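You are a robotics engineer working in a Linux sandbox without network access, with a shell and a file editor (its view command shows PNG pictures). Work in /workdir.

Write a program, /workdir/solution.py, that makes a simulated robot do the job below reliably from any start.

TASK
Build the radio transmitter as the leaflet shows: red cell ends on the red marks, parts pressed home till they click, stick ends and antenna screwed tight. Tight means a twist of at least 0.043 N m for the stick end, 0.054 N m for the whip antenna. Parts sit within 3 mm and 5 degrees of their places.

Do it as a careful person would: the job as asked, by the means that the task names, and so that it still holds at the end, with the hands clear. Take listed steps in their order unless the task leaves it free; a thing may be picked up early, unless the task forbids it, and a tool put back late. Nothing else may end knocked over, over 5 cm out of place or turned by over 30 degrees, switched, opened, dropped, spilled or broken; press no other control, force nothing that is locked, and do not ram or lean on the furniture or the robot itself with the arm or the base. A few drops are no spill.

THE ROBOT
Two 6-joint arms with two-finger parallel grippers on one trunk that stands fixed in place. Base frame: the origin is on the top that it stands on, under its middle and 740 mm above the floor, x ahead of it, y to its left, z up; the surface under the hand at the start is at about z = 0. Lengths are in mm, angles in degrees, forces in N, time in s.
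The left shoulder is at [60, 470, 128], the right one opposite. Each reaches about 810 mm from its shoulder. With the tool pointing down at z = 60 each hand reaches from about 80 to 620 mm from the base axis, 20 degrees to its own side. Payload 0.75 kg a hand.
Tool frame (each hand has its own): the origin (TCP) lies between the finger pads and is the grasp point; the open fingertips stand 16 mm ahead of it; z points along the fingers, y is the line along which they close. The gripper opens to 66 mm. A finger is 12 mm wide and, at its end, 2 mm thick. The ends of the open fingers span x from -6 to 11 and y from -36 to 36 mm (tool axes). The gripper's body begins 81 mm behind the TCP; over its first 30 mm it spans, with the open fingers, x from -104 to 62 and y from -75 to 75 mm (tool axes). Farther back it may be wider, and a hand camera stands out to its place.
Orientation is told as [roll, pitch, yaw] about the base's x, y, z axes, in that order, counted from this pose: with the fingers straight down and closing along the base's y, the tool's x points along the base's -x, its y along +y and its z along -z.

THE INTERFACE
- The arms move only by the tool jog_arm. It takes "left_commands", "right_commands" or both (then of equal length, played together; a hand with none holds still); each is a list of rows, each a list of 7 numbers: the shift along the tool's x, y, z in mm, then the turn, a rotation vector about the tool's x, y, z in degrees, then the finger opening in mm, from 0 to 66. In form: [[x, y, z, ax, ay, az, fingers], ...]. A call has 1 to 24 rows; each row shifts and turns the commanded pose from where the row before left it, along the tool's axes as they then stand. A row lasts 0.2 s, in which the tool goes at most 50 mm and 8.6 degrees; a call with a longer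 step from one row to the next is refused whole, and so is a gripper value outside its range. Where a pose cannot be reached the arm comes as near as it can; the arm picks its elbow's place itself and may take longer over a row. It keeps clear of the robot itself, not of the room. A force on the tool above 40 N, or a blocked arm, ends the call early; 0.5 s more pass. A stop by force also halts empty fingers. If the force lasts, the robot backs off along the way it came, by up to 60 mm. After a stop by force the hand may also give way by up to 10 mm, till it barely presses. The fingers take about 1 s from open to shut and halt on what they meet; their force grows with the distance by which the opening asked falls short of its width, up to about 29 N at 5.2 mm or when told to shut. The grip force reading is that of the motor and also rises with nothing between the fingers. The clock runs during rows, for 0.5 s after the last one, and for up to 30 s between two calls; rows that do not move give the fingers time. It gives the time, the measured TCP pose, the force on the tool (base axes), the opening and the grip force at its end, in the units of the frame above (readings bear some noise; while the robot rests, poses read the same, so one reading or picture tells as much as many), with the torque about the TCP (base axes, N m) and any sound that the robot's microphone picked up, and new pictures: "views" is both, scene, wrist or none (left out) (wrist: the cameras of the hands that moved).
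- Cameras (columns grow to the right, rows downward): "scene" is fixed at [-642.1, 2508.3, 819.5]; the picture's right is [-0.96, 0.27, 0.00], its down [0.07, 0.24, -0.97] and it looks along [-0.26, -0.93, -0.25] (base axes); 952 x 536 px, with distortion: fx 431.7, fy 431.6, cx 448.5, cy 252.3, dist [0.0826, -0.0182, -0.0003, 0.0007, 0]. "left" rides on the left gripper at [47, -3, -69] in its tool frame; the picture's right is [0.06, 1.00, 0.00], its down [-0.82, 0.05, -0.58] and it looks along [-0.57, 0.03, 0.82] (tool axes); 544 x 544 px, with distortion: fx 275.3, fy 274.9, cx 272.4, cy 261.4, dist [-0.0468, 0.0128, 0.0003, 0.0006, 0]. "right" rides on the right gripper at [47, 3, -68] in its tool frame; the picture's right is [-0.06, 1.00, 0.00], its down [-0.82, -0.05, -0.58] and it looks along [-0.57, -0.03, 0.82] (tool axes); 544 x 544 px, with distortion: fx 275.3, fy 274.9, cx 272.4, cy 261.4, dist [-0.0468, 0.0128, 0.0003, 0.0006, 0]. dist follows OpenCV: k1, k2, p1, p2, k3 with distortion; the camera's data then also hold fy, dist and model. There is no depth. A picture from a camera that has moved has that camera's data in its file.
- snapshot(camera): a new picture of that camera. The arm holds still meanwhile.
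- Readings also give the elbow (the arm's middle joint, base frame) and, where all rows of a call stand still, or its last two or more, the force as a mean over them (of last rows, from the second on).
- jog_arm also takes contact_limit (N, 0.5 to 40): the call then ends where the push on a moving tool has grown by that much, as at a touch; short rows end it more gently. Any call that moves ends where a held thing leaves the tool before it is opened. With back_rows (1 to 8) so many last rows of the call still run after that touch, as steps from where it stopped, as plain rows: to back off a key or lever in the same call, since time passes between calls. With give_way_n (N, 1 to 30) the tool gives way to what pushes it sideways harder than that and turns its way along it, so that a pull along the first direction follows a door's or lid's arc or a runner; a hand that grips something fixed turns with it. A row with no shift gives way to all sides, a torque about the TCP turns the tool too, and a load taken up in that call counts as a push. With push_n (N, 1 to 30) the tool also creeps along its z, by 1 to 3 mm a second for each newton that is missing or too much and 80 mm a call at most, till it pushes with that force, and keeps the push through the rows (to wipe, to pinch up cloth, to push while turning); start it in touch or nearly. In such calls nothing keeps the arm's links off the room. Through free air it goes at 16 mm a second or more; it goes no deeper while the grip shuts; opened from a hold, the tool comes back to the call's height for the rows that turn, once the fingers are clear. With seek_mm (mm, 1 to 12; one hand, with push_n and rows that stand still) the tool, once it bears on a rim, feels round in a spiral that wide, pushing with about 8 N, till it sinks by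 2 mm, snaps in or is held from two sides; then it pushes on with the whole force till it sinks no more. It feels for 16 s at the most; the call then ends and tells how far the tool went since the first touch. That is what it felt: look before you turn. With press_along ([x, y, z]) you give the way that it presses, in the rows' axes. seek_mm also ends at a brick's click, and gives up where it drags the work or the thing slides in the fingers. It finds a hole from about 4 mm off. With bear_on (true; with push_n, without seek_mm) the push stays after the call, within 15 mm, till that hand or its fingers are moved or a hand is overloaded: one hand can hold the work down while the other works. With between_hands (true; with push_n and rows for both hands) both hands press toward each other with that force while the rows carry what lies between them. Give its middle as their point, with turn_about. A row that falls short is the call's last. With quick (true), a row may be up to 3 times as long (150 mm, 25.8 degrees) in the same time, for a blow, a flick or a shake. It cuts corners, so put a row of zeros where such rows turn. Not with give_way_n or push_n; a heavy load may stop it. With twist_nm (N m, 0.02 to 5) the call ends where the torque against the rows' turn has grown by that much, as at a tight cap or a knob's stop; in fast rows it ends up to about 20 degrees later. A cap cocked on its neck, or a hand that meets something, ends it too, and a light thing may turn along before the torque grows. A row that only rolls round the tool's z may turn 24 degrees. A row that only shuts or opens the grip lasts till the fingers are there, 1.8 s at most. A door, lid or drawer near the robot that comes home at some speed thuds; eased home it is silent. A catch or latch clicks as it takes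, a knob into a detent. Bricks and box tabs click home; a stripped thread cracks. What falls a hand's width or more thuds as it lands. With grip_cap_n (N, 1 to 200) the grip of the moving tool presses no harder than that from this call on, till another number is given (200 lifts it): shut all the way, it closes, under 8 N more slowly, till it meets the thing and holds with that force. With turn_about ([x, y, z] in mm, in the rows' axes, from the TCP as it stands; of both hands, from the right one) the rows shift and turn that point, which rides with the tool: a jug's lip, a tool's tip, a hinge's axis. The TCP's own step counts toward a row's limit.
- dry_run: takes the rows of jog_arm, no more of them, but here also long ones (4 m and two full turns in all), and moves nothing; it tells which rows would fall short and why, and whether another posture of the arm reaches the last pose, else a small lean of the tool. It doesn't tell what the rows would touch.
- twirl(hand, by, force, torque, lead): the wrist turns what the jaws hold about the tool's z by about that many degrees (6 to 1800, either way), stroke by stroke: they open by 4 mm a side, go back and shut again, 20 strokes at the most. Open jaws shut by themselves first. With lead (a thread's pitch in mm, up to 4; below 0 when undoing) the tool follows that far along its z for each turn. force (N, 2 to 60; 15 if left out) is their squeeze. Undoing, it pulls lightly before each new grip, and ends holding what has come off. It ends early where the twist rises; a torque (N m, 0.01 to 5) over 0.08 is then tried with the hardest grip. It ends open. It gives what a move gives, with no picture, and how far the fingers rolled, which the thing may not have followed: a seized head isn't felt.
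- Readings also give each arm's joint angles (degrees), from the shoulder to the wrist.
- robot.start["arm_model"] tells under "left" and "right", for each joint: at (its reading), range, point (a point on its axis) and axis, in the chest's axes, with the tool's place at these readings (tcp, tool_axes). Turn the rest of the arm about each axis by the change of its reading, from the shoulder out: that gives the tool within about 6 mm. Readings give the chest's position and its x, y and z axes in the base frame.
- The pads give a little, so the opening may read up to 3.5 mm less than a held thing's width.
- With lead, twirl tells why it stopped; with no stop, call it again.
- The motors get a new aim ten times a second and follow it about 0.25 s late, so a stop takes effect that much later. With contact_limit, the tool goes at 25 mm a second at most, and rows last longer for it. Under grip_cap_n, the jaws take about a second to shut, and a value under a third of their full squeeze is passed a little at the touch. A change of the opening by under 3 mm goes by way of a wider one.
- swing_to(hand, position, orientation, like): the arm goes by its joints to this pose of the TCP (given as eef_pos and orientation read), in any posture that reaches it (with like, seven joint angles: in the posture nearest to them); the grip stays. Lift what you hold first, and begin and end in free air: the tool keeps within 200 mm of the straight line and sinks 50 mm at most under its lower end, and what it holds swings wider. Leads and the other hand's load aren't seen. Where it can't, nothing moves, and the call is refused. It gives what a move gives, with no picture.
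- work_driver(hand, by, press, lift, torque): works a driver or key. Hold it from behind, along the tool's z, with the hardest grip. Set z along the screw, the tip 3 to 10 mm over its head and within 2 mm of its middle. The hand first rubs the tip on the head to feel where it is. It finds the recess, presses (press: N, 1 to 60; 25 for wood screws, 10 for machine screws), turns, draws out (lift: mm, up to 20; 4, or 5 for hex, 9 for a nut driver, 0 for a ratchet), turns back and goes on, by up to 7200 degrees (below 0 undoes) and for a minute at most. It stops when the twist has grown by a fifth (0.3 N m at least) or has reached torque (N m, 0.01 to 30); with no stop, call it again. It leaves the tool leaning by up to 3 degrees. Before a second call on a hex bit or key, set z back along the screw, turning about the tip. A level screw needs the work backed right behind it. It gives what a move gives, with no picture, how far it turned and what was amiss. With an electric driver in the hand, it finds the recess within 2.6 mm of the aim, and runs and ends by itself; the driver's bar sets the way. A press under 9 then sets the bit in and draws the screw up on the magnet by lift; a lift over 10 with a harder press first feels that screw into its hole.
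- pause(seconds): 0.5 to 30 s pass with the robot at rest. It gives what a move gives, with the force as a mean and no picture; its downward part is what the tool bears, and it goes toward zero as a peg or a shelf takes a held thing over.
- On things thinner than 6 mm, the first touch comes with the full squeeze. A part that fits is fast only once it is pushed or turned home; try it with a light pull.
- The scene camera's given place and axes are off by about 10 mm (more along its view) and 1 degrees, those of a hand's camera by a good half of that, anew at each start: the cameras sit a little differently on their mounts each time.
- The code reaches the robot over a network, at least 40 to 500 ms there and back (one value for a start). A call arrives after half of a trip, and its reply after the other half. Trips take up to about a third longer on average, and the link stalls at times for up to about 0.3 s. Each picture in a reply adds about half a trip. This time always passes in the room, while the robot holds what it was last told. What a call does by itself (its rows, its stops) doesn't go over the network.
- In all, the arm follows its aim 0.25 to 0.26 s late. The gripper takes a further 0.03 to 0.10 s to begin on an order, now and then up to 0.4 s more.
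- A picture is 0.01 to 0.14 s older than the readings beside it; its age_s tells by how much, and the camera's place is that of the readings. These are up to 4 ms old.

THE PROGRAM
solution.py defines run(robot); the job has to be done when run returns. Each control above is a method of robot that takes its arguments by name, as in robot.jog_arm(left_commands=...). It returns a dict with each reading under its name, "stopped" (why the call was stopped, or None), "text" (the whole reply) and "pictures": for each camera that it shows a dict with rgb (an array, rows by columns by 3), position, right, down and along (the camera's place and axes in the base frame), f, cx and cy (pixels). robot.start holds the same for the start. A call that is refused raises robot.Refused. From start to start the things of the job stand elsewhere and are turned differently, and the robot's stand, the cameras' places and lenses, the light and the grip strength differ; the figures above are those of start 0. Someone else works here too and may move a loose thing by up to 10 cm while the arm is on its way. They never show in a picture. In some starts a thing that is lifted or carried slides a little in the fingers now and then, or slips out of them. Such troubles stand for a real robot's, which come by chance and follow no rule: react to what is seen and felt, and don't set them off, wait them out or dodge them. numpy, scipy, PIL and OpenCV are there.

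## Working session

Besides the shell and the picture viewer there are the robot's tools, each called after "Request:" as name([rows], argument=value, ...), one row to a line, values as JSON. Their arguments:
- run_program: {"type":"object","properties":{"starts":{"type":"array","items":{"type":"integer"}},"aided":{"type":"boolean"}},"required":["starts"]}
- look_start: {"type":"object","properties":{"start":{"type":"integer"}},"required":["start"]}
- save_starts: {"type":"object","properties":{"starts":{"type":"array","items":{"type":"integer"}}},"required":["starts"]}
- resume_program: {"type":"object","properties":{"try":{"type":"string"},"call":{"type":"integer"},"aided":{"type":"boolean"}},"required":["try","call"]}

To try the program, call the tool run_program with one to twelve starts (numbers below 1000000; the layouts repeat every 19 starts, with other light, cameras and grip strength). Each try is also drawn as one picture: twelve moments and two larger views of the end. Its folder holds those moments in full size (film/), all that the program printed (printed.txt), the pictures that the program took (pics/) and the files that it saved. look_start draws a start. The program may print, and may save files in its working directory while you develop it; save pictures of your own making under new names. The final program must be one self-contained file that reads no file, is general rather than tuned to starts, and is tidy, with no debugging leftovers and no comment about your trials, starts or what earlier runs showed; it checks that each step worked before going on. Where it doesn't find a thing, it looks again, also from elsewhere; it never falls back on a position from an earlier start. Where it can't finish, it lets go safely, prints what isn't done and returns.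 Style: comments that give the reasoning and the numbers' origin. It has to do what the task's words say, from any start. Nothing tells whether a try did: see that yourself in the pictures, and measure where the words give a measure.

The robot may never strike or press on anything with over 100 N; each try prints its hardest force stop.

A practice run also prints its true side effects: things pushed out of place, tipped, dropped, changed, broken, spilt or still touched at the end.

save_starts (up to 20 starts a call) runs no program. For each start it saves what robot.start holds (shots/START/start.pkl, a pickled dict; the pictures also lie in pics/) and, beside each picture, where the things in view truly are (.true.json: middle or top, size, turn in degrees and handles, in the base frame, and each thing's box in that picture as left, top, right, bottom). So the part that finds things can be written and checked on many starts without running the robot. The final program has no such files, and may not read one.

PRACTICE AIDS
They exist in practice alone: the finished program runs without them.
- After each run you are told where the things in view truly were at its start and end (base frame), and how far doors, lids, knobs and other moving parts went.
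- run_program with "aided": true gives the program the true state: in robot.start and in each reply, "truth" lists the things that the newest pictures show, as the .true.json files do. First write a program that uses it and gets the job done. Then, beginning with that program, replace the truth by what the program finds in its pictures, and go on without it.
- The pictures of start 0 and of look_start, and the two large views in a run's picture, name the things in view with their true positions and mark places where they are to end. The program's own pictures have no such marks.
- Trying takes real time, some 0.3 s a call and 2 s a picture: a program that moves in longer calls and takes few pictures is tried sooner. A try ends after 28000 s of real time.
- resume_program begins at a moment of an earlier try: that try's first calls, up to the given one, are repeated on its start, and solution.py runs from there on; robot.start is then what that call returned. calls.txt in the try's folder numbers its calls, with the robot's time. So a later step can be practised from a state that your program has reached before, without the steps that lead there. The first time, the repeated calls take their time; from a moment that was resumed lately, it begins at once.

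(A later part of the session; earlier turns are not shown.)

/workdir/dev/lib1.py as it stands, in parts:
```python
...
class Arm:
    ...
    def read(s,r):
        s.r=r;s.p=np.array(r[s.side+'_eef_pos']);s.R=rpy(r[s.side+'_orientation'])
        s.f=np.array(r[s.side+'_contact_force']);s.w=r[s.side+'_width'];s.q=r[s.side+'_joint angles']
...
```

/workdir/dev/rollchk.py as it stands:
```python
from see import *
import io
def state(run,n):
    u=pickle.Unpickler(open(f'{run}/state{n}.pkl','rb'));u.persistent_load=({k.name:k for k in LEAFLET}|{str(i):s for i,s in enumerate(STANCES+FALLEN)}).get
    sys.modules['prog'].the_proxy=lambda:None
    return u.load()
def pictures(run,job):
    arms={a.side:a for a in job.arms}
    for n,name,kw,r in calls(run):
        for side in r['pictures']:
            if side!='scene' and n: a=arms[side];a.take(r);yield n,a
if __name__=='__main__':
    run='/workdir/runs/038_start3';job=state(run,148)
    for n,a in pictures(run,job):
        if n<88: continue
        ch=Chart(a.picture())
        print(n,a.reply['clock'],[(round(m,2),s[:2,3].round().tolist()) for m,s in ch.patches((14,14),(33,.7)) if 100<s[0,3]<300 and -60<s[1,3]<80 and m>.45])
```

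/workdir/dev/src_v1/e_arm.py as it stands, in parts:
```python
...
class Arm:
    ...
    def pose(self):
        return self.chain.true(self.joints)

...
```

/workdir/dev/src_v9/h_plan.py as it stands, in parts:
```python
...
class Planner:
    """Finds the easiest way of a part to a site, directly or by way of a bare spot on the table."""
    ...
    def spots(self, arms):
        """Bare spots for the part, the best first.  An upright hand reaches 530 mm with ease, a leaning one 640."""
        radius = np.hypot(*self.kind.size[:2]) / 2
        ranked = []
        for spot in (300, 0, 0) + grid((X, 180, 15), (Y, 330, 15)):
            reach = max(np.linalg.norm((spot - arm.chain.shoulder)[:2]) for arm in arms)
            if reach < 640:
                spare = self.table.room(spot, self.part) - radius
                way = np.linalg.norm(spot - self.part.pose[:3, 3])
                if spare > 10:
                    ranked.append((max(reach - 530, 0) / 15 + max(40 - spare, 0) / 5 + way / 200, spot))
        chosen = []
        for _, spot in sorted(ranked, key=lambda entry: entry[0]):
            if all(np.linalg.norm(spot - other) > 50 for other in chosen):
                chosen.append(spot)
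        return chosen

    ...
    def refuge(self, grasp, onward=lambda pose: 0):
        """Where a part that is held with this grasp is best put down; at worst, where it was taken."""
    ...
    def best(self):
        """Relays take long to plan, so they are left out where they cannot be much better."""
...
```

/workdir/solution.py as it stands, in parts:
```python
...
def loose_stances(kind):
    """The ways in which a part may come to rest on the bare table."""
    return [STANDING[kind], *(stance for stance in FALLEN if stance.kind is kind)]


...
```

View /workdir/tmp/a.png

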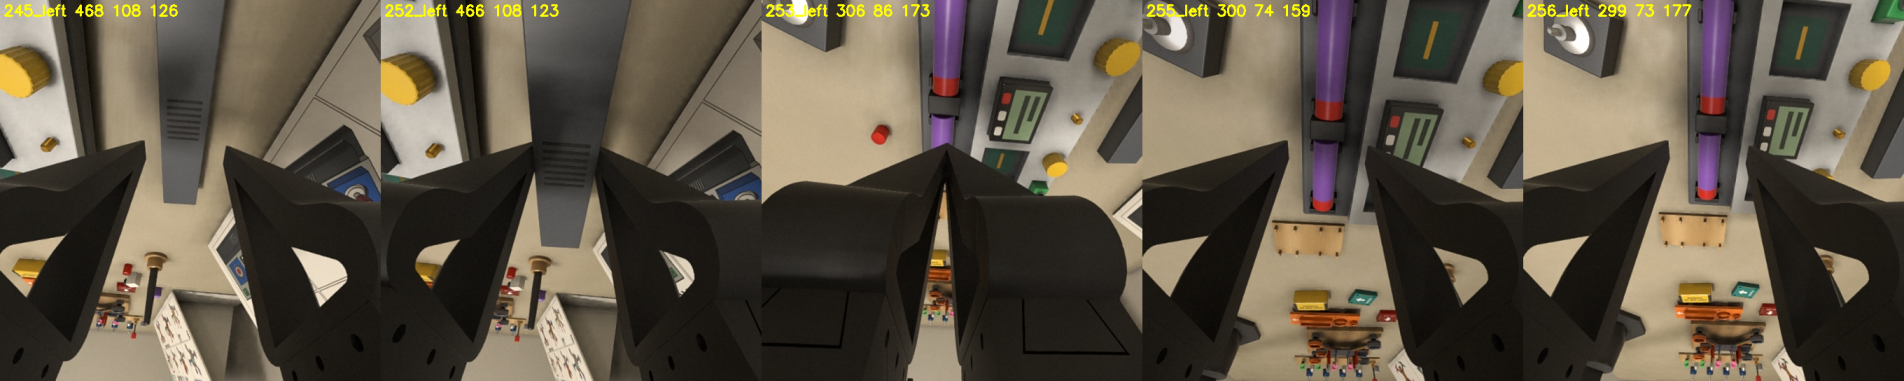

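View /workdir/runs/046_start408/film.png

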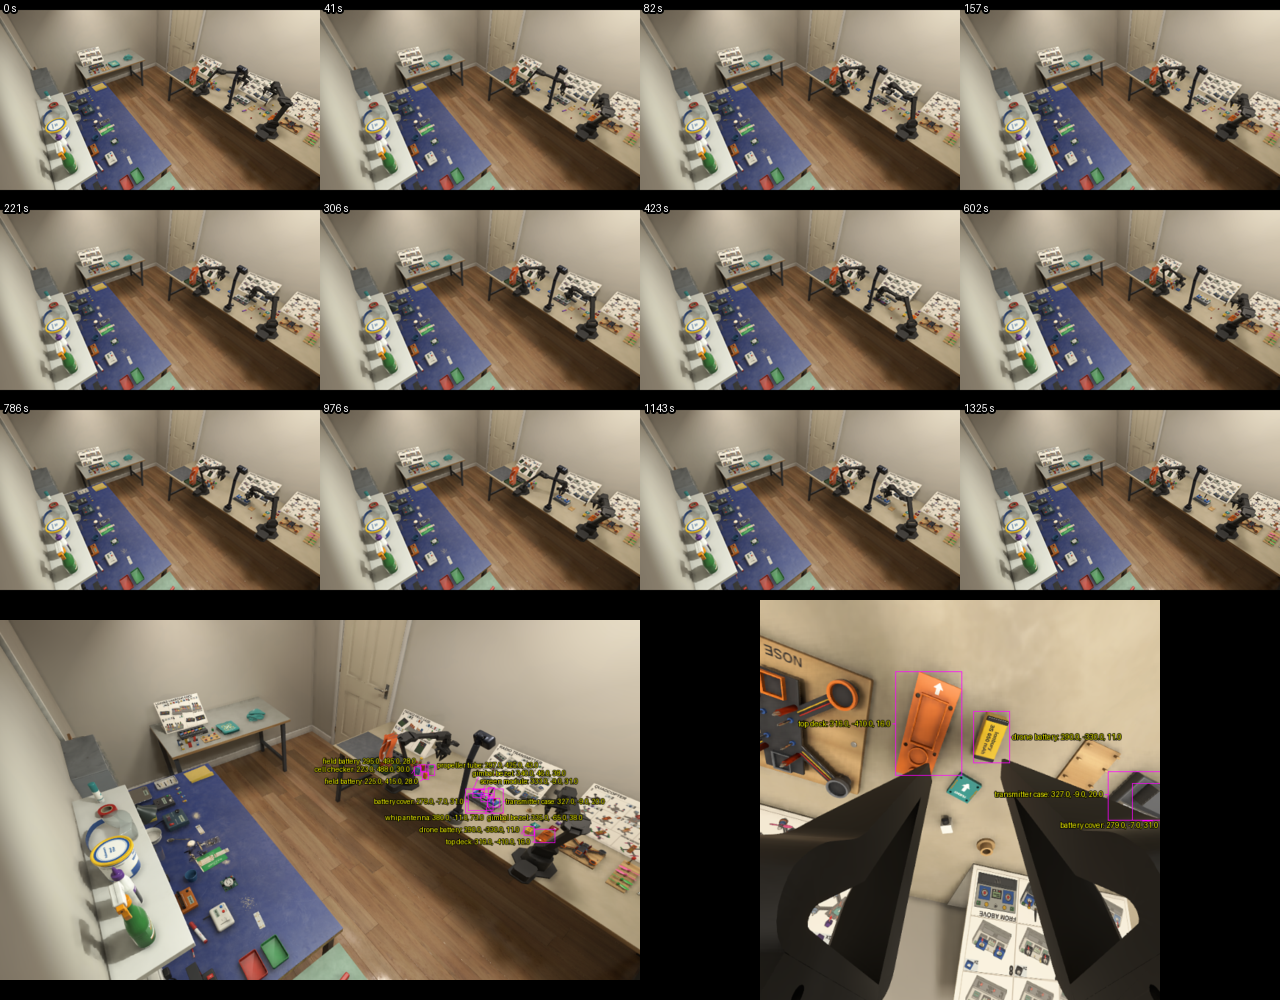

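```bash
cd /workdir; python - <<'P'
def sub(f,a,b):
    s=open(f).read();assert s.count(a)==1,(f,a,s.count(a));open(f,'w').write(s.replace(a,b))
sub('src/h_plan.py','''        ranked = []
''','''        ranked, from_holder = [], self.part.stance not in loose_stances(self.kind)
''')
sub('src/h_plan.py','''                if spare > 10:
''','''                if spare > 10 and not (from_holder and way < 55):  # the antenna's holder stays where it is
''')
P
cd dev; cat > holdchk.py <<'P'
from rollchk import *
import core;core.say=print
for run,n in (('042_start25',94),('042_start3',91)):
    job=state('/workdir/runs/'+run,n)
    for part in job.table.loose:
        P=Planner(job.table,job.arms,part,part.kind.sites[0]);t=time.time();plan=P.best()
        print(part.kind.name,part.pose[:2,3].round(),part.stance not in loose_stances(part.kind),round(plan.cost,1),plan.relay,plan.grasp and P.refuge(plan.grasp)[:3,3].round(),round(time.time()-t,1))
P
python holdchk.py; cd ..; bash dev/final.sh; sed -n 45,575p solution.py
```

```text
cover [484. 165.] False 0.1 False [484. 165.   0.] 0.1
bezel [272. 445.] False 0.0 False [150. 300.   0.] 0.1
bezel [168. 173.] False 0.0 False [165. 180.   0.] 0.1
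screen [249. 314.] False 0.0 False [240. 315.   0.] 0.1
gimbal [321. 197.] False 0.0 False [255. 225.   0.] 0.1
gimbal [332. 294.] False 0.0 False [345. 300.   0.] 0.1
cell [ 281. -167.] False 3.8 False [ 180. -210.    0.] 0.1
cell [ 82. -97.] False 4.2 False [135. -60.   0.] 0.1
antenna [ 494. -140.] True 4.1 False [ 435. -135.    0.] 0.2
wheel [229.  66.] False 9.0 True [195. -43.   2.] 0.2
wheel [172.  23.] False 0.0 False [165.  15.   0.] 0.2
button [ 186. -124.] False 18.0 True [ 175. -129.    8.] 0.2
button [128.  82.] False 9.0 True [122.  60.   2.] 0.2
stick end [  93. -174.] False 4.4 False [150. -45.   0.] 0.2
stick end [506.  -1.] False 4.7 False [420. 210.   0.] 0.1
cover [485.  59.] False 1.2 False [300. 330.   0.] 0.1
bezel [157. 273.] False 0.0 False [150. 270.   0.] 0.1
bezel [432. 242.] False 0.0 False [435. 240.   0.] 0.1
screen [182. 166.] False 0.0 False [165. 165.   0.] 0.1
gimbal [293. 183.] False 0.0 False [285. 195.   0.] 0.1
gimbal [214.  82.] False 0.0 False [210.  75.   0.] 0.1
cell [ 382. -187.] False 1.3 False [ 180. -285.    0.] 0.1
cell [ 417. -125.] False 1.3 False [ 180. -285.    0.] 0.1
antenna [ 493. -189.] True 4.0 False [ 285. -210.    0.] 0.1
wheel [112. -44.] False 9.3 True [121.  43.   2.] 0.2
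wheel [ 220. -112.] False 1.3 False [180. -45.   0.] 0.1
button [479. -95.] False 9.2 True [ 270. -210.    0.] 0.9
button [457. -59.] False 9.7 True [ 270. -210.    0.] 0.9
stick end [ 178. -192.] False 9.0 True [127.  15.  10.] 0.3
stick end [244. -12.] False 0.0 False [225. -15.   0.] 0.2
  2254  14800 112912 solution.py
0
def inverse(pose):
    return frame(pose[:3, :3].T, -pose[:3, :3].T @ pose[:3, 3])


def turn(vector):
    """The rotation matrix of a rotation vector."""
    return cv2.Rodrigues(np.radians(np.asarray(vector, float)))[0]


def turn_vector(rotation):
    return Rotation.from_matrix(rotation[:3, :3]).as_rotvec(degrees=True)


def step(change):
    """The pose that three shifts and a rotation vector stand for."""
    return frame(turn(change[3:]), change[:3])


def gap(start, end):
    """The step from one pose to another, in the axes of the first."""
    between = inverse(start) @ end
    return np.r_[between[:3, 3], turn_vector(between)]


def apply(pose, points):
    return np.asarray(points, float) @ pose[:3, :3].T + pose[:3, 3]


def level(x, y, z=0.0, yaw=0.0):
    """A pose that is turned about the vertical alone."""
    return frame(turn(Z * yaw), (x, y, z))


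def yaw_of(pose):
    return np.degrees(np.arctan2(pose[1, 0] - pose[0, 1], pose[0, 0] + pose[1, 1]))


def lean_of(pose):
    return np.degrees(np.arccos(np.clip(abs(pose[2, 2]), 0, 1)))


def shifted(pose, shift):
    return frame(place=shift) @ pose


def leaned(pose, point, axis, angle):
    """A pose turned about an axis through a point."""
    return frame(turn(unit(axis) * angle), point) @ shifted(pose, -np.asarray(point, float))


def upright(x, y, z, yaw):
    """The tool pointing straight down; at yaw 0 its camera is behind it and looks along the base's x."""
    return frame(turn(Z * yaw) @ FINGERS_DOWN, (x, y, z))


def around(axis, shares):
    """Directions at right angles to an axis, at a column of shares of a full turn."""
    first = unit(np.cross(axis, Y if abs(axis[1]) < 0.9 else X))
    return np.cos(2 * np.pi * shares) * first + np.sin(2 * np.pi * shares) * np.cross(axis, first)


def distance(first, second):
    """How far apart two poses are over the table."""
    return np.linalg.norm(first[:2, 3] - second[:2, 3])


def wrapped(angle, period=360):
    return (angle + period / 2) % period - period / 2


def ramp(value, low, high):
    """0 at low, 1 at high, and no further."""
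    return np.clip((value - low) / (high - low), 0, 1)


# ---------------------------------------------------------------- pictures
# A tint says how the logarithm of the colour changes on crossing an edge into a thing.  Ratios
# of colours hardly depend on the light or on a camera's colour cast.

ANY = np.zeros(3)
LIGHT = unit([1, 1, 1])
DARK = -LIGHT
# Hues sum to zero, so that a mere change from light to dark does not count for them.
RED = unit([1, -0.5, -0.5])
GREEN = unit([-0.7, 1, -0.3])
YELLOW = unit([0.6, 0.4, -1])
BLUE = unit([-1, 0, 1])
PURPLE = unit([0.25, -1, 0.75])
BLACK_LEVEL = 20  # added before taking logarithms, so that grain in the dark counts for little


def agreement(change, tint):
    """How strongly a change of log colour speaks for an edge of this tint."""
    return np.where(tint.any(-1), (change * tint).sum(-1), 0.6 * np.linalg.norm(change, axis=-1))


class Picture:
    """One picture of a hand camera.  Its poses are those of things in the camera's frame."""

    def __init__(self, shot):
        self.colours = cv2.GaussianBlur(shot["rgb"].astype(np.float32), (0, 0), 0.7)  # against grain
        self.focal = np.array([shot["f"], shot["fy"]])
        self.centre = np.array([shot["cx"], shot["cy"]])
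        self.distortion = np.array(shot["dist"], float)
        axes = np.array([shot["right"], shot["down"], shot["along"]]).T
        self.read_pose = frame(Rotation.from_matrix(axes).as_matrix(), shot["position"])
        self.free = np.ones(self.colours.shape[:2], np.uint8)  # not covered by the fingers
        self.camera = None  # the camera's calibrated pose in the base frame

    def project(self, points):
        """Pixels of points in the camera's frame, by OpenCV's lens model."""
        flat = np.clip(points[..., :2] / np.maximum(points[..., 2:], 1.0), -2, 2)
        k1, k2, p1, p2, k3 = self.distortion
        x, y = flat[..., :1], flat[..., 1:]
        r2 = x * x + y * y
        skew = np.concatenate([2 * p1 * x * y + p2 * (r2 + 2 * x * x),
                               2 * p2 * x * y + p1 * (r2 + 2 * y * y)], -1)
        return (flat * (1 + r2 * (k1 + r2 * (k2 + r2 * k3))) + skew) * self.focal + self.centre

    def sample(self, pixels, image=None):
        """Colours at a two-dimensional array of pixels."""
        pixels = pixels.astype(np.float32)
        return cv2.remap(self.colours if image is None else image, pixels[..., 0], pixels[..., 1],
                         cv2.INTER_LINEAR, borderMode=cv2.BORDER_REPLICATE)

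    def shows(self, pixels):
        """Which pixels lie inside the picture and are not covered by the fingers."""
        size = np.array(self.free.shape[::-1])
        inside = ((pixels > 3) & (pixels < size - 4)).all(-1)
        index = np.clip(pixels, 0, size - 1).astype(int)
        return inside & (self.free[index[..., 1], index[..., 0]] > 0)

    def edges(self, pixels, normals, tints, reach):
        """Along each normal, the offset and strength of the likeliest edge within reach.

        The colour is sampled every half pixel on three parallel lines and compared 1 px ahead and
        behind.  A parabola through the peak of that change places the edge between the samples.
        """
        along = np.arange(-reach - 1.5, reach + 1.6, 0.5)
        line = pixels[:, None] + along[:, None] * normals[:, None]
        across = normals[:, None, ::-1] * (-1.2, 1.2)
        profile = (self.sample(line) + self.sample(line + across) + self.sample(line - across)) / 3
        ahead, behind, along = profile[:, 4:], profile[:, :-4], along[2:-2]
        size = np.linalg.norm(ahead - behind, axis=2)
        strength = agreement(np.log((ahead + BLACK_LEVEL) / (behind + BLACK_LEVEL)), tints[:, None])
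        peak = (size[:, 1:-1] >= size[:, :-2]) & (size[:, 1:-1] > size[:, 2:])
        nearness = np.exp(-0.5 * (along[1:-1] / (0.8 * reach)) ** 2)
        merit = peak * np.clip(strength[:, 1:-1], 0, 0.5) * nearness
        row, best = np.arange(len(pixels)), merit.argmax(1) + 1
        before, top, after = (size[row, best + k] for k in (-1, 0, 1))
        between = 0.25 * (before - after) / np.minimum(before - 2 * top + after, -1e-6)
        found = merit[row, best - 1] > 0
        return along[best] + found * between, found * strength[row, best]


# ---------------------------------------------------------------- shapes

class Shape:
    """A thing as the edges to look for and the convex solids that hide edges behind them.

    An edge point is six vectors: place, tangent, the side that the tint is told for, the tint,
    and the normals of the two faces that meet there (equal for a mark on one face).
    """

    PLANES = 12  # every solid is kept as this many half-spaces

    def __init__(self, spacing=1.0):
        self.spacing = spacing
        self.edges = np.zeros((0, 6, 3))
        self.rounds = []  # cones and cylinders, whose outline depends on the eye
        self.solids = np.zeros((0, self.PLANES, 4))
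        self.repeats = []  # shifts that lay a pattern on it onto itself

    @staticmethod
    def _stack(*vectors):
        return np.stack(np.broadcast_arrays(*(np.asarray(v, float) for v in vectors)), 1)

    def _spread(self, length):
        count = max(int(length / self.spacing + 0.25), 2)
        return ((np.arange(count) + 1) / (count + 1))[:, None]

    def line(self, start, end, side, tint, faces=(Z, Z)):
        run = np.subtract(end, start)
        points = start + self._spread(np.linalg.norm(run)) * run
        self.edges = np.r_[self.edges, self._stack(points, unit(run), side, tint, *faces)]

    def patch(self, x, y, z, half_x, half_y, tint):
        """A level rectangle that differs from its surroundings by the tint."""
        for out, half_out, run in ((X, half_x, Y * half_y), (Y, half_y, X * half_x)):
            for sign in (-1, 1):
                middle = np.array([x, y, z]) + sign * half_out * out
                self.line(middle - run, middle + run, -sign * out, tint)

    def ring(self, middle, radius, tint, axis=Z, rim=False):
        """A disc that differs from its surroundings, or the rim at the end of a cylinder."""
        out = around(axis, self._spread(2 * np.pi * radius))
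        side, second_face = (-out - axis, out) if rim else (-out, axis)
        points = self._stack(middle + radius * out, np.cross(axis, out), side, tint, axis, second_face)
        self.edges = np.r_[self.edges, points]

    def band(self, middle, radius, tint, axis):
        """A line round a cylinder, beyond which its colour changes by the tint."""
        out = around(axis, self._spread(2 * np.pi * radius))
        points = self._stack(middle + radius * out, np.cross(axis, out), axis, tint, out, out)
        self.edges = np.r_[self.edges, points]

    def solid(self, normals, points):
        planes = np.c_[normals, (np.asarray(normals) * points).sum(1)]
        self.solids = np.r_[self.solids, [np.resize(planes, (self.PLANES, 4))]]

    def box(self, xs, ys, zs, tint=None):
        """A block; without a tint it only hides things."""
        low, high = np.sort([xs, ys, zs], axis=1).T
        self.solid(np.r_[np.eye(3), -np.eye(3)], [high] * 3 + [low] * 3)
        if tint is None:
            return
        middle, half = (low + high) / 2, (high - low) / 2
        for run, first, second in ((X, Y, Z), (Y, Z, X), (Z, X, Y)):
            for a, b in product((first, -first), (second, -second)):
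                centre = middle + (a + b) * half
                self.line(centre - run * half, centre + run * half, -a - b, tint, (a, b))

    def cone(self, start, end, radii, tint=None, rims=(True, True)):
        """A cylinder or a cone with the given radii at its two ends."""
        start, end = np.array(start, float), np.array(end, float)
        radii = np.broadcast_to(radii, 2)
        axis = unit(end - start)
        out = around(axis, np.linspace(0, 1, self.PLANES - 2, endpoint=False)[:, None])
        slope = (radii[0] - radii[1]) / np.linalg.norm(end - start)
        # At under cos(18 degrees) of the radius, the ten-sided prism does not hide the outline.
        self.solid(np.r_[out + 0.93 * slope * axis, [axis, -axis]],
                   np.r_[start + 0.93 * radii[0] * out, [end, start]])
        if tint is None:
            return
        self.rounds.append((start, end, radii, tint))
        for middle, radius, way, wanted in zip((start, end), radii, (-axis, axis), rims):
            if wanted:
                self.ring(middle, radius, tint, way, rim=True)

    def add(self, other, pose, edges=True):
        """Take in another shape at a pose; without its edges it only hides things."""
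        rotation = pose[:3, :3]
        normals = other.solids[..., :3] @ rotation.T
        self.solids = np.r_[self.solids, np.dstack([normals, other.solids[..., 3] + normals @ pose[:3, 3]])]
        if edges:
            moved = other.edges[::max(round(self.spacing / other.spacing), 1)] @ rotation.T
            moved[:, 0] += pose[:3, 3]
            moved[:, 3] = moved[:, 3] @ rotation
            self.edges = np.r_[self.edges, moved]
            self.rounds += [(apply(pose, a), apply(pose, b), r, t) for a, b, r, t in other.rounds]
        return self

    def _flanks(self, eye):
        """The two lines along which each cone is seen edge on."""
        for start, end, radii, tint in self.rounds:
            axis, length = unit(end - start), np.linalg.norm(end - start)
            height = (eye - start) @ axis
            aside = eye - start - height * axis
            cosine = (radii[0] + (radii[1] - radii[0]) * height / length) / max(np.linalg.norm(aside), 1e-6)
            if abs(cosine) < 0.95:
                for sine in np.sqrt(1 - cosine ** 2) * np.array([-1, 1]):
                    out = cosine * unit(aside) + sine * np.cross(axis, unit(aside))
                    foot, run = start + radii[0] * out, end - start + (radii[1] - radii[0]) * out
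                    facing = unit(eye - foot)
                    yield self._stack(foot + self._spread(length) * run, unit(run), -out, tint, facing, facing)

    def hides(self, eye, points):
        """Which of the points lie behind one of the solids; a ray that only grazes one gets through."""
        rays = points - eye
        rate = rays @ self.solids[..., :3].reshape(-1, 3).T
        rate = rate.reshape(len(points), len(self.solids), self.PLANES) + 1e-9
        crossing = (self.solids[..., 3] - self.solids[..., :3] @ eye) / rate
        enter = np.where(rate < 0, crossing, 0).max(2, initial=0)
        leave = np.where(rate > 0, crossing, 1).min(2, initial=1)
        return ((leave - enter) * np.linalg.norm(rays, axis=1)[:, None] > 0.6).any(1)

    def outline(self, picture, pose, clipped=True):
        """The edge points in view: places, pixels, normals in the picture, tints and weights."""
        eye = inverse(pose)[:3, 3]
        edges = np.concatenate([self.edges, *self._flanks(eye)])
        facing = (edges[:, 4:] * unit(eye - edges[:, :1])).sum(2) > 0.08  # seen at 5 degrees or more
        seen = apply(pose, edges[:, 0])
        pixels = picture.project(seen)
        keep = facing.any(1) & (seen[:, 2] > 20) & (picture.shows(pixels) if clipped else True)
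        keep[keep] = ~self.hides(eye, edges[keep, 0])
        points, tangents, sides, tints, first, second = edges[keep].transpose(1, 0, 2)
        pixels = pixels[keep]
        # Between two faces that are both in view there is only a change of shade.
        crease = facing[keep].all(1) & ((first * second).sum(1) < 0.9)
        run = (picture.project(apply(pose, points + 0.1 * tangents)) - pixels) / 0.1
        normals = unit(run[:, ::-1] * (-1, 1))
        inward = picture.project(apply(pose, points + 0.1 * sides)) - pixels
        normals *= np.where((normals * inward).sum(1) < 0, -1, 1)[:, None]
        # Points closer than 4 px share their errors, so they share one vote.
        weights = np.minimum(np.linalg.norm(run, axis=1) * self.spacing / 4, 1)
        return points, pixels, normals, tints * ~crease[:, None], weights * np.where(crease, 0.4, 1)


# ---------------------------------------------------------------- fitting shapes to pictures

@dataclass
class Fit:
    """A shape's pose in the camera's frame, and how well a picture bears it out.

    A right fit has a support of 0.7 to 1 on the open table.  In the hand's shadow and against
    things of its own colour it may have only half of that, so close work asks for less.
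    """
    pose: np.ndarray
    support: float = 0.0  # the share of the expected edges that were found within 1 px
    votes: float = 0.0  # how much edge that is, in stretches of 4 px
    information: np.ndarray = field(default_factory=lambda: np.zeros((6, 6)))  # about the pose

    @property
    def merit(self):
        """The edges found less those missed: a fair measure between shapes with more and fewer edges."""
        return self.votes * (2 - 1 / self.support) if self.support else -np.inf


EDGE_NOISE = 0.5  # px; several times the scatter of one edge point, as neighbours err alike


def edge_equations(picture, shape, pose, reach):
    """Edge points with the pixels where they were found, and how these move with the pose."""
    points, pixels, normals, tints, weights = shape.outline(picture, pose)
    if len(points) < 6:
        return None
    offsets, strength = picture.edges(pixels, normals, tints, reach)
    slope = np.stack([((picture.project(apply(pose, points + 0.05 * axis)) - pixels) * normals).sum(1) / 0.05
                      for axis in (X, Y, Z)], 1)
    jacobian = np.c_[slope, np.radians(np.cross(points, slope))]
    clear = ramp(strength, 0, 0.25)  # a change of colour by a quarter is a plain edge
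    return points, pixels + offsets[:, None] * normals, normals, jacobian, weights, clear


def fit_edges(picture, shape, pose, prior, expected=None, reaches=(6, 4, 2.5, 2)):
    """The pose at which the shape's edges lie best on the picture's.

    The prior is an information matrix, in the shape's axes, about the expected pose.  Edges are
    sought within ever fewer pixels, and those that stay far off lose their say (Geman-McClure).
    """
    expected = pose if expected is None else expected
    for reach in reaches:
        equations = edge_equations(picture, shape, pose, reach)
        if equations is None:
            return Fit(pose)
        points, found, normals, jacobian, weights, clear = equations
        for _ in range(3):
            misses = ((found - picture.project(apply(pose, points))) * normals).sum(1)
            trust = weights * clear / (1 + (3.5 * misses / reach) ** 2) ** 2 / EDGE_NOISE ** 2
            information = jacobian.T @ (jacobian * trust[:, None])
            pull = jacobian.T @ (trust * misses) + prior @ gap(pose, expected)
            pose = pose @ step(np.linalg.solve(information + prior, pull))
    votes = (weights * (np.abs(misses) < 1) * (clear > 0.35)).sum()
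    return Fit(pose, votes / weights.sum(), votes, information)


def fit_part(picture, shape, pose, prior, reaches=(4, 2.5, 2)):
    """Like fit_edges; but a pattern also fits a period off, so those poses are tried as well."""
    fit = fit_edges(picture, shape, pose, prior, reaches=reaches)
    starts = [fit.pose @ frame(place=shift) for shift in shape.repeats]
    others = [fit_edges(picture, shape, start, prior, reaches=(2.5, 2)) for start in starts]
    return max([fit, *others], key=lambda one: one.support)


def grid(*runs):
    """All sums of steps along some directions; a run is (direction, half span, step)."""
    lines = [np.arange(-(span // pitch), span // pitch + 1)[:, None] * pitch * np.asarray(way)
             for way, span, pitch in runs]
    return np.array([sum(steps) for steps in product(*lines)])


def search_edges(picture, shape, poses, shifts, blur, count=3):
    """The few best of some trial poses, each tried with all shifts (in the camera's axes)."""
    logs = cv2.GaussianBlur(np.log(picture.colours + BLACK_LEVEL), (0, 0), 0.5 * blur)
    ranked = []
    for pose in poses:
        points, pixels, normals, tints, weights = shape.outline(picture, pose, clipped=False)
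        near = np.flatnonzero((np.abs(pixels - picture.centre) < 1.2 * picture.centre).all(1))
        if len(near) < 6:
            continue
        some = near[::len(near) // 120 + 1]  # so many points are enough for a ranking
        moved, inward = picture.project(apply(pose, points[some]) + shifts[:, None]), blur * normals[some]
        change = picture.sample(moved + inward, logs) - picture.sample(moved - inward, logs)
        merit = np.clip(agreement(change, tints[some]), -0.3, 0.6) * picture.shows(moved) @ weights[some]
        ranked.append((merit.max() * len(near) / len(some), shifted(pose, shifts[merit.argmax()])))
    return [pose for _, pose in sorted(ranked, key=lambda entry: -entry[0])[:count]]


def spread(shifts, turns, axes=np.eye(4)):
    """The information matrix of errors with these standard deviations along and about axes."""
    both = np.kron(np.eye(2), axes[:3, :3])
    deviations = np.r_[np.broadcast_to(shifts, 3), np.broadcast_to(turns, 3)]
    return both @ np.diag(deviations ** -2.0) @ both.T


# ---------------------------------------------------------------- the kit
# Sizes were measured in close pictures of the kit.  A part's origin is the middle of its
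# underside.  The case's x runs along its long side, its y toward the row of the antenna.

FLOOR, TIER, DECK = 20.8, 20.4, 30.0  # heights of the pocket floors, the cell tier, the white deck
CASE_SIZE, CASE_MIDDLE = np.array([190, 136, 40]), np.array([0, 6, DECK])


def case_shape():
    shape = Shape(2.0)
    shape.patch(0, 28.5, DECK, 94, 44.5, LIGHT)  # the deck and the foot of its walls
    for out, run in ((94 * X, 44.5 * Y), (-94 * X, 44.5 * Y), (44.5 * Y, 94 * X), (-44.5 * Y, 94 * X)):
        middle = (0, 28.5, TIER) + out
        shape.line(middle - run, middle + run, Z, LIGHT, (unit(out), unit(out)))
    shape.add(turned_shape((DECK, 38.3), 2.85, YELLOW), level(0, 59))  # the antenna's stud
    shape.patch(0, 12, DECK, 22.4, 17.4, DARK)  # the screen's pocket and its gold contact
    shape.patch(0, 12, 20.7, 9.4, 1.7, LIGHT)
    for sign in (-1, 1):
        shape.patch(sign * 56, 16, DECK, 20.4, 20.4, DARK)  # a gimbal's pocket and contact
        shape.patch(sign * 56, 16, 20.7, 9.4, 1.7, LIGHT)
        shape.patch(sign * 78, 59, DECK, 8.4, 7.4, DARK)  # a button's pocket
        shape.patch(sign * 40 + 15, -42, TIER, 6.15, 8.15, RED)  # a cell's red mark
        shape.box((sign * 22.4, sign * 35.6), (-16, 73), (FLOOR, DECK))  # walls, which hide the floors
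        shape.box((sign * 76.4, sign * 94), (-16, 51), (FLOOR, DECK))
        shape.box((sign * 73, sign * 77), (-53.2, -30.8), (TIER, 33.5))
    shape.box((-94, 94), (-16, -5.4), (FLOOR, DECK))
    shape.box((-69, 69), (36.4, 73), (FLOOR, DECK))
    shape.box((-7, 7), (-53.2, -30.8), (TIER, 33.5))
    return shape


def block_shape(half_x, half_y, height, tint, spacing=1.0):
    shape = Shape(spacing)
    shape.box((-half_x, half_x), (-half_y, half_y), (0, height), tint)
    return shape


def turned_shape(heights, radii, tint, rims=(True, True)):
    shape = Shape(0.7)
    shape.cone(Z * heights[0], Z * heights[1], radii, tint, rims)
    return shape


def screen_shape():
    shape = block_shape(21.75, 16.8, 20.1, DARK)
    shape.patch(0, 3.2, 20.5, 18.6, 10.65, LIGHT)  # the display, and the three keys that tell its front
    for x, tint in ((-12.4, RED), (0, LIGHT), (12.4, LIGHT)):
        shape.patch(x, -12.15, 20.5, 3.6, 2.65, tint)
    return shape


def button_shape():
    shape = block_shape(7.7, 6.75, 20.2, GREEN, 0.7)
    shape.cone(Z * 20.2, Z * 26.2, 3.2, DARK, rims=(False, True))  # the knob and its collar
    shape.ring(Z * 22.8, 5.0, -GREEN)
    return shape


def gimbal_shape():
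    shape = block_shape(19.9, 19.9, 21, DARK)
    shape.cone(Z * 21, Z * 25.3, 11)  # the boss, the stick and its threaded end
    shape.ring(Z * 25.3, 11, LIGHT)
    shape.cone(Z * 28, Z * 36, 4, ANY, rims=(False, False))
    shape.cone(Z * 36, Z * 46, 2, ANY, rims=(False, False))
    return shape


def bezel_shape():
    shape = block_shape(25.75, 25.75, 16.3, BLUE)
    shape.ring(Z * 16.3, 15.95, -BLUE)
    return shape


def cell_shape():
    shape, axis = Shape(), Z * 8.8
    shape.cone(axis - 32.5 * X, axis + 19.8 * X, 8.8, PURPLE, rims=(True, False))
    shape.cone(axis + 19.8 * X, axis + 31 * X, 8.8, RED, rims=(False, True))  # a nub stands out from it
    shape.band(axis + 19.8 * X, 8.8, unit([0.4, 0, -1]), X)  # from purple to red
    return shape


def cover_shape():
    shape = block_shape(80.8, 14.5, 21.1, ANY, 1.5)  # in the hand's shadow the table is no lighter than it
    for x in range(-12, 13, 4):  # its grille
        shape.patch(x, 0, 21.9, 0.85, 9.9, DARK)
    shape.repeats = [X * x for x in (-8, -4, 4, 8)]
    return shape


def antenna_shape(in_holder=False):
    shape = turned_shape((28, 84), (6.3, 4.1), DARK, rims=(False, True))
    shape.cone(Z * 14.8, Z * 28, 6.3)
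    if in_holder:
        shape.cone(Z * -5, Z * 0, 18.2, ANY, rims=(True, False))
        shape.cone(Z * 0, Z * 14.8, 12)
        shape.ring(Z * 14.8, 12, LIGHT)
        shape.ring(Z * 14.8, 8.25, DARK)
    else:
        shape.cone(Z * 0, Z * 14.8, 6.8, YELLOW, rims=(True, False))
        shape.band(Z * 14.8, 6.8, unit([-1, -0.8, -0.2]), Z)  # from its brass foot to the black whip
    return shape


@dataclass(eq=False)
class Kind:
    """One sort of part, and how it goes onto the case."""
    name: str
    shape: Shape
    size: tuple  # length, width and height of its body
    symmetry: int  # the turn after which it looks the same; 0 if it is round
    grip: float  # the fingertips' height over its underside: they must clear the case
    sites: list  # where its middle belongs on the case
    # Heights of its underside: where it lands beside its place, below which it is surely in its
    # place, and where it is home (for a screw: where its thread begins).
    rim: float
    gate: float
    seat: float
    stem: float = 0.0  # the height of a knob or stick that stands on its body
    bore: float = 0.0  # the radius of the hole in a cap's underside, its only difference from the top
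    clip: bool = True  # whether it clicks home; a gimbal is held by its bezel instead
    turns: int = 0  # of its thread, if it is screwed on
    twist: float = 0.0  # N m that count as tight, by the task

    @property
    def top(self):
        return max(self.size[2], self.stem)

    @property
    def lift(self):
        """How far the fingers rise from their grip to be clear of its top."""
        return self.top - self.grip + 6

    @property
    def hover(self):
        """How far they rise for the camera to see all of it."""
        return max(self.lift + 8, 40)
```

```bash
cd /workdir; diff dev/final_046.py solution.py; python -m py_compile solution.py && echo ok; ls runs 2>/dev/null | tail -3; ls
```

```text
1563c1563
<         ranked = []
---
>         ranked, from_holder = [], self.part.stance not in loose_stances(self.kind)
1569c1569
<                 if spare > 10:
---
>                 if spare > 10 and not (from_holder and way < 55):  # the antenna's holder stays where it is
ok
046_start409
046_start410
046_start411
__pycache__
builds
dev
pics
runs
shots
solution.py
src
start0
tmp
```

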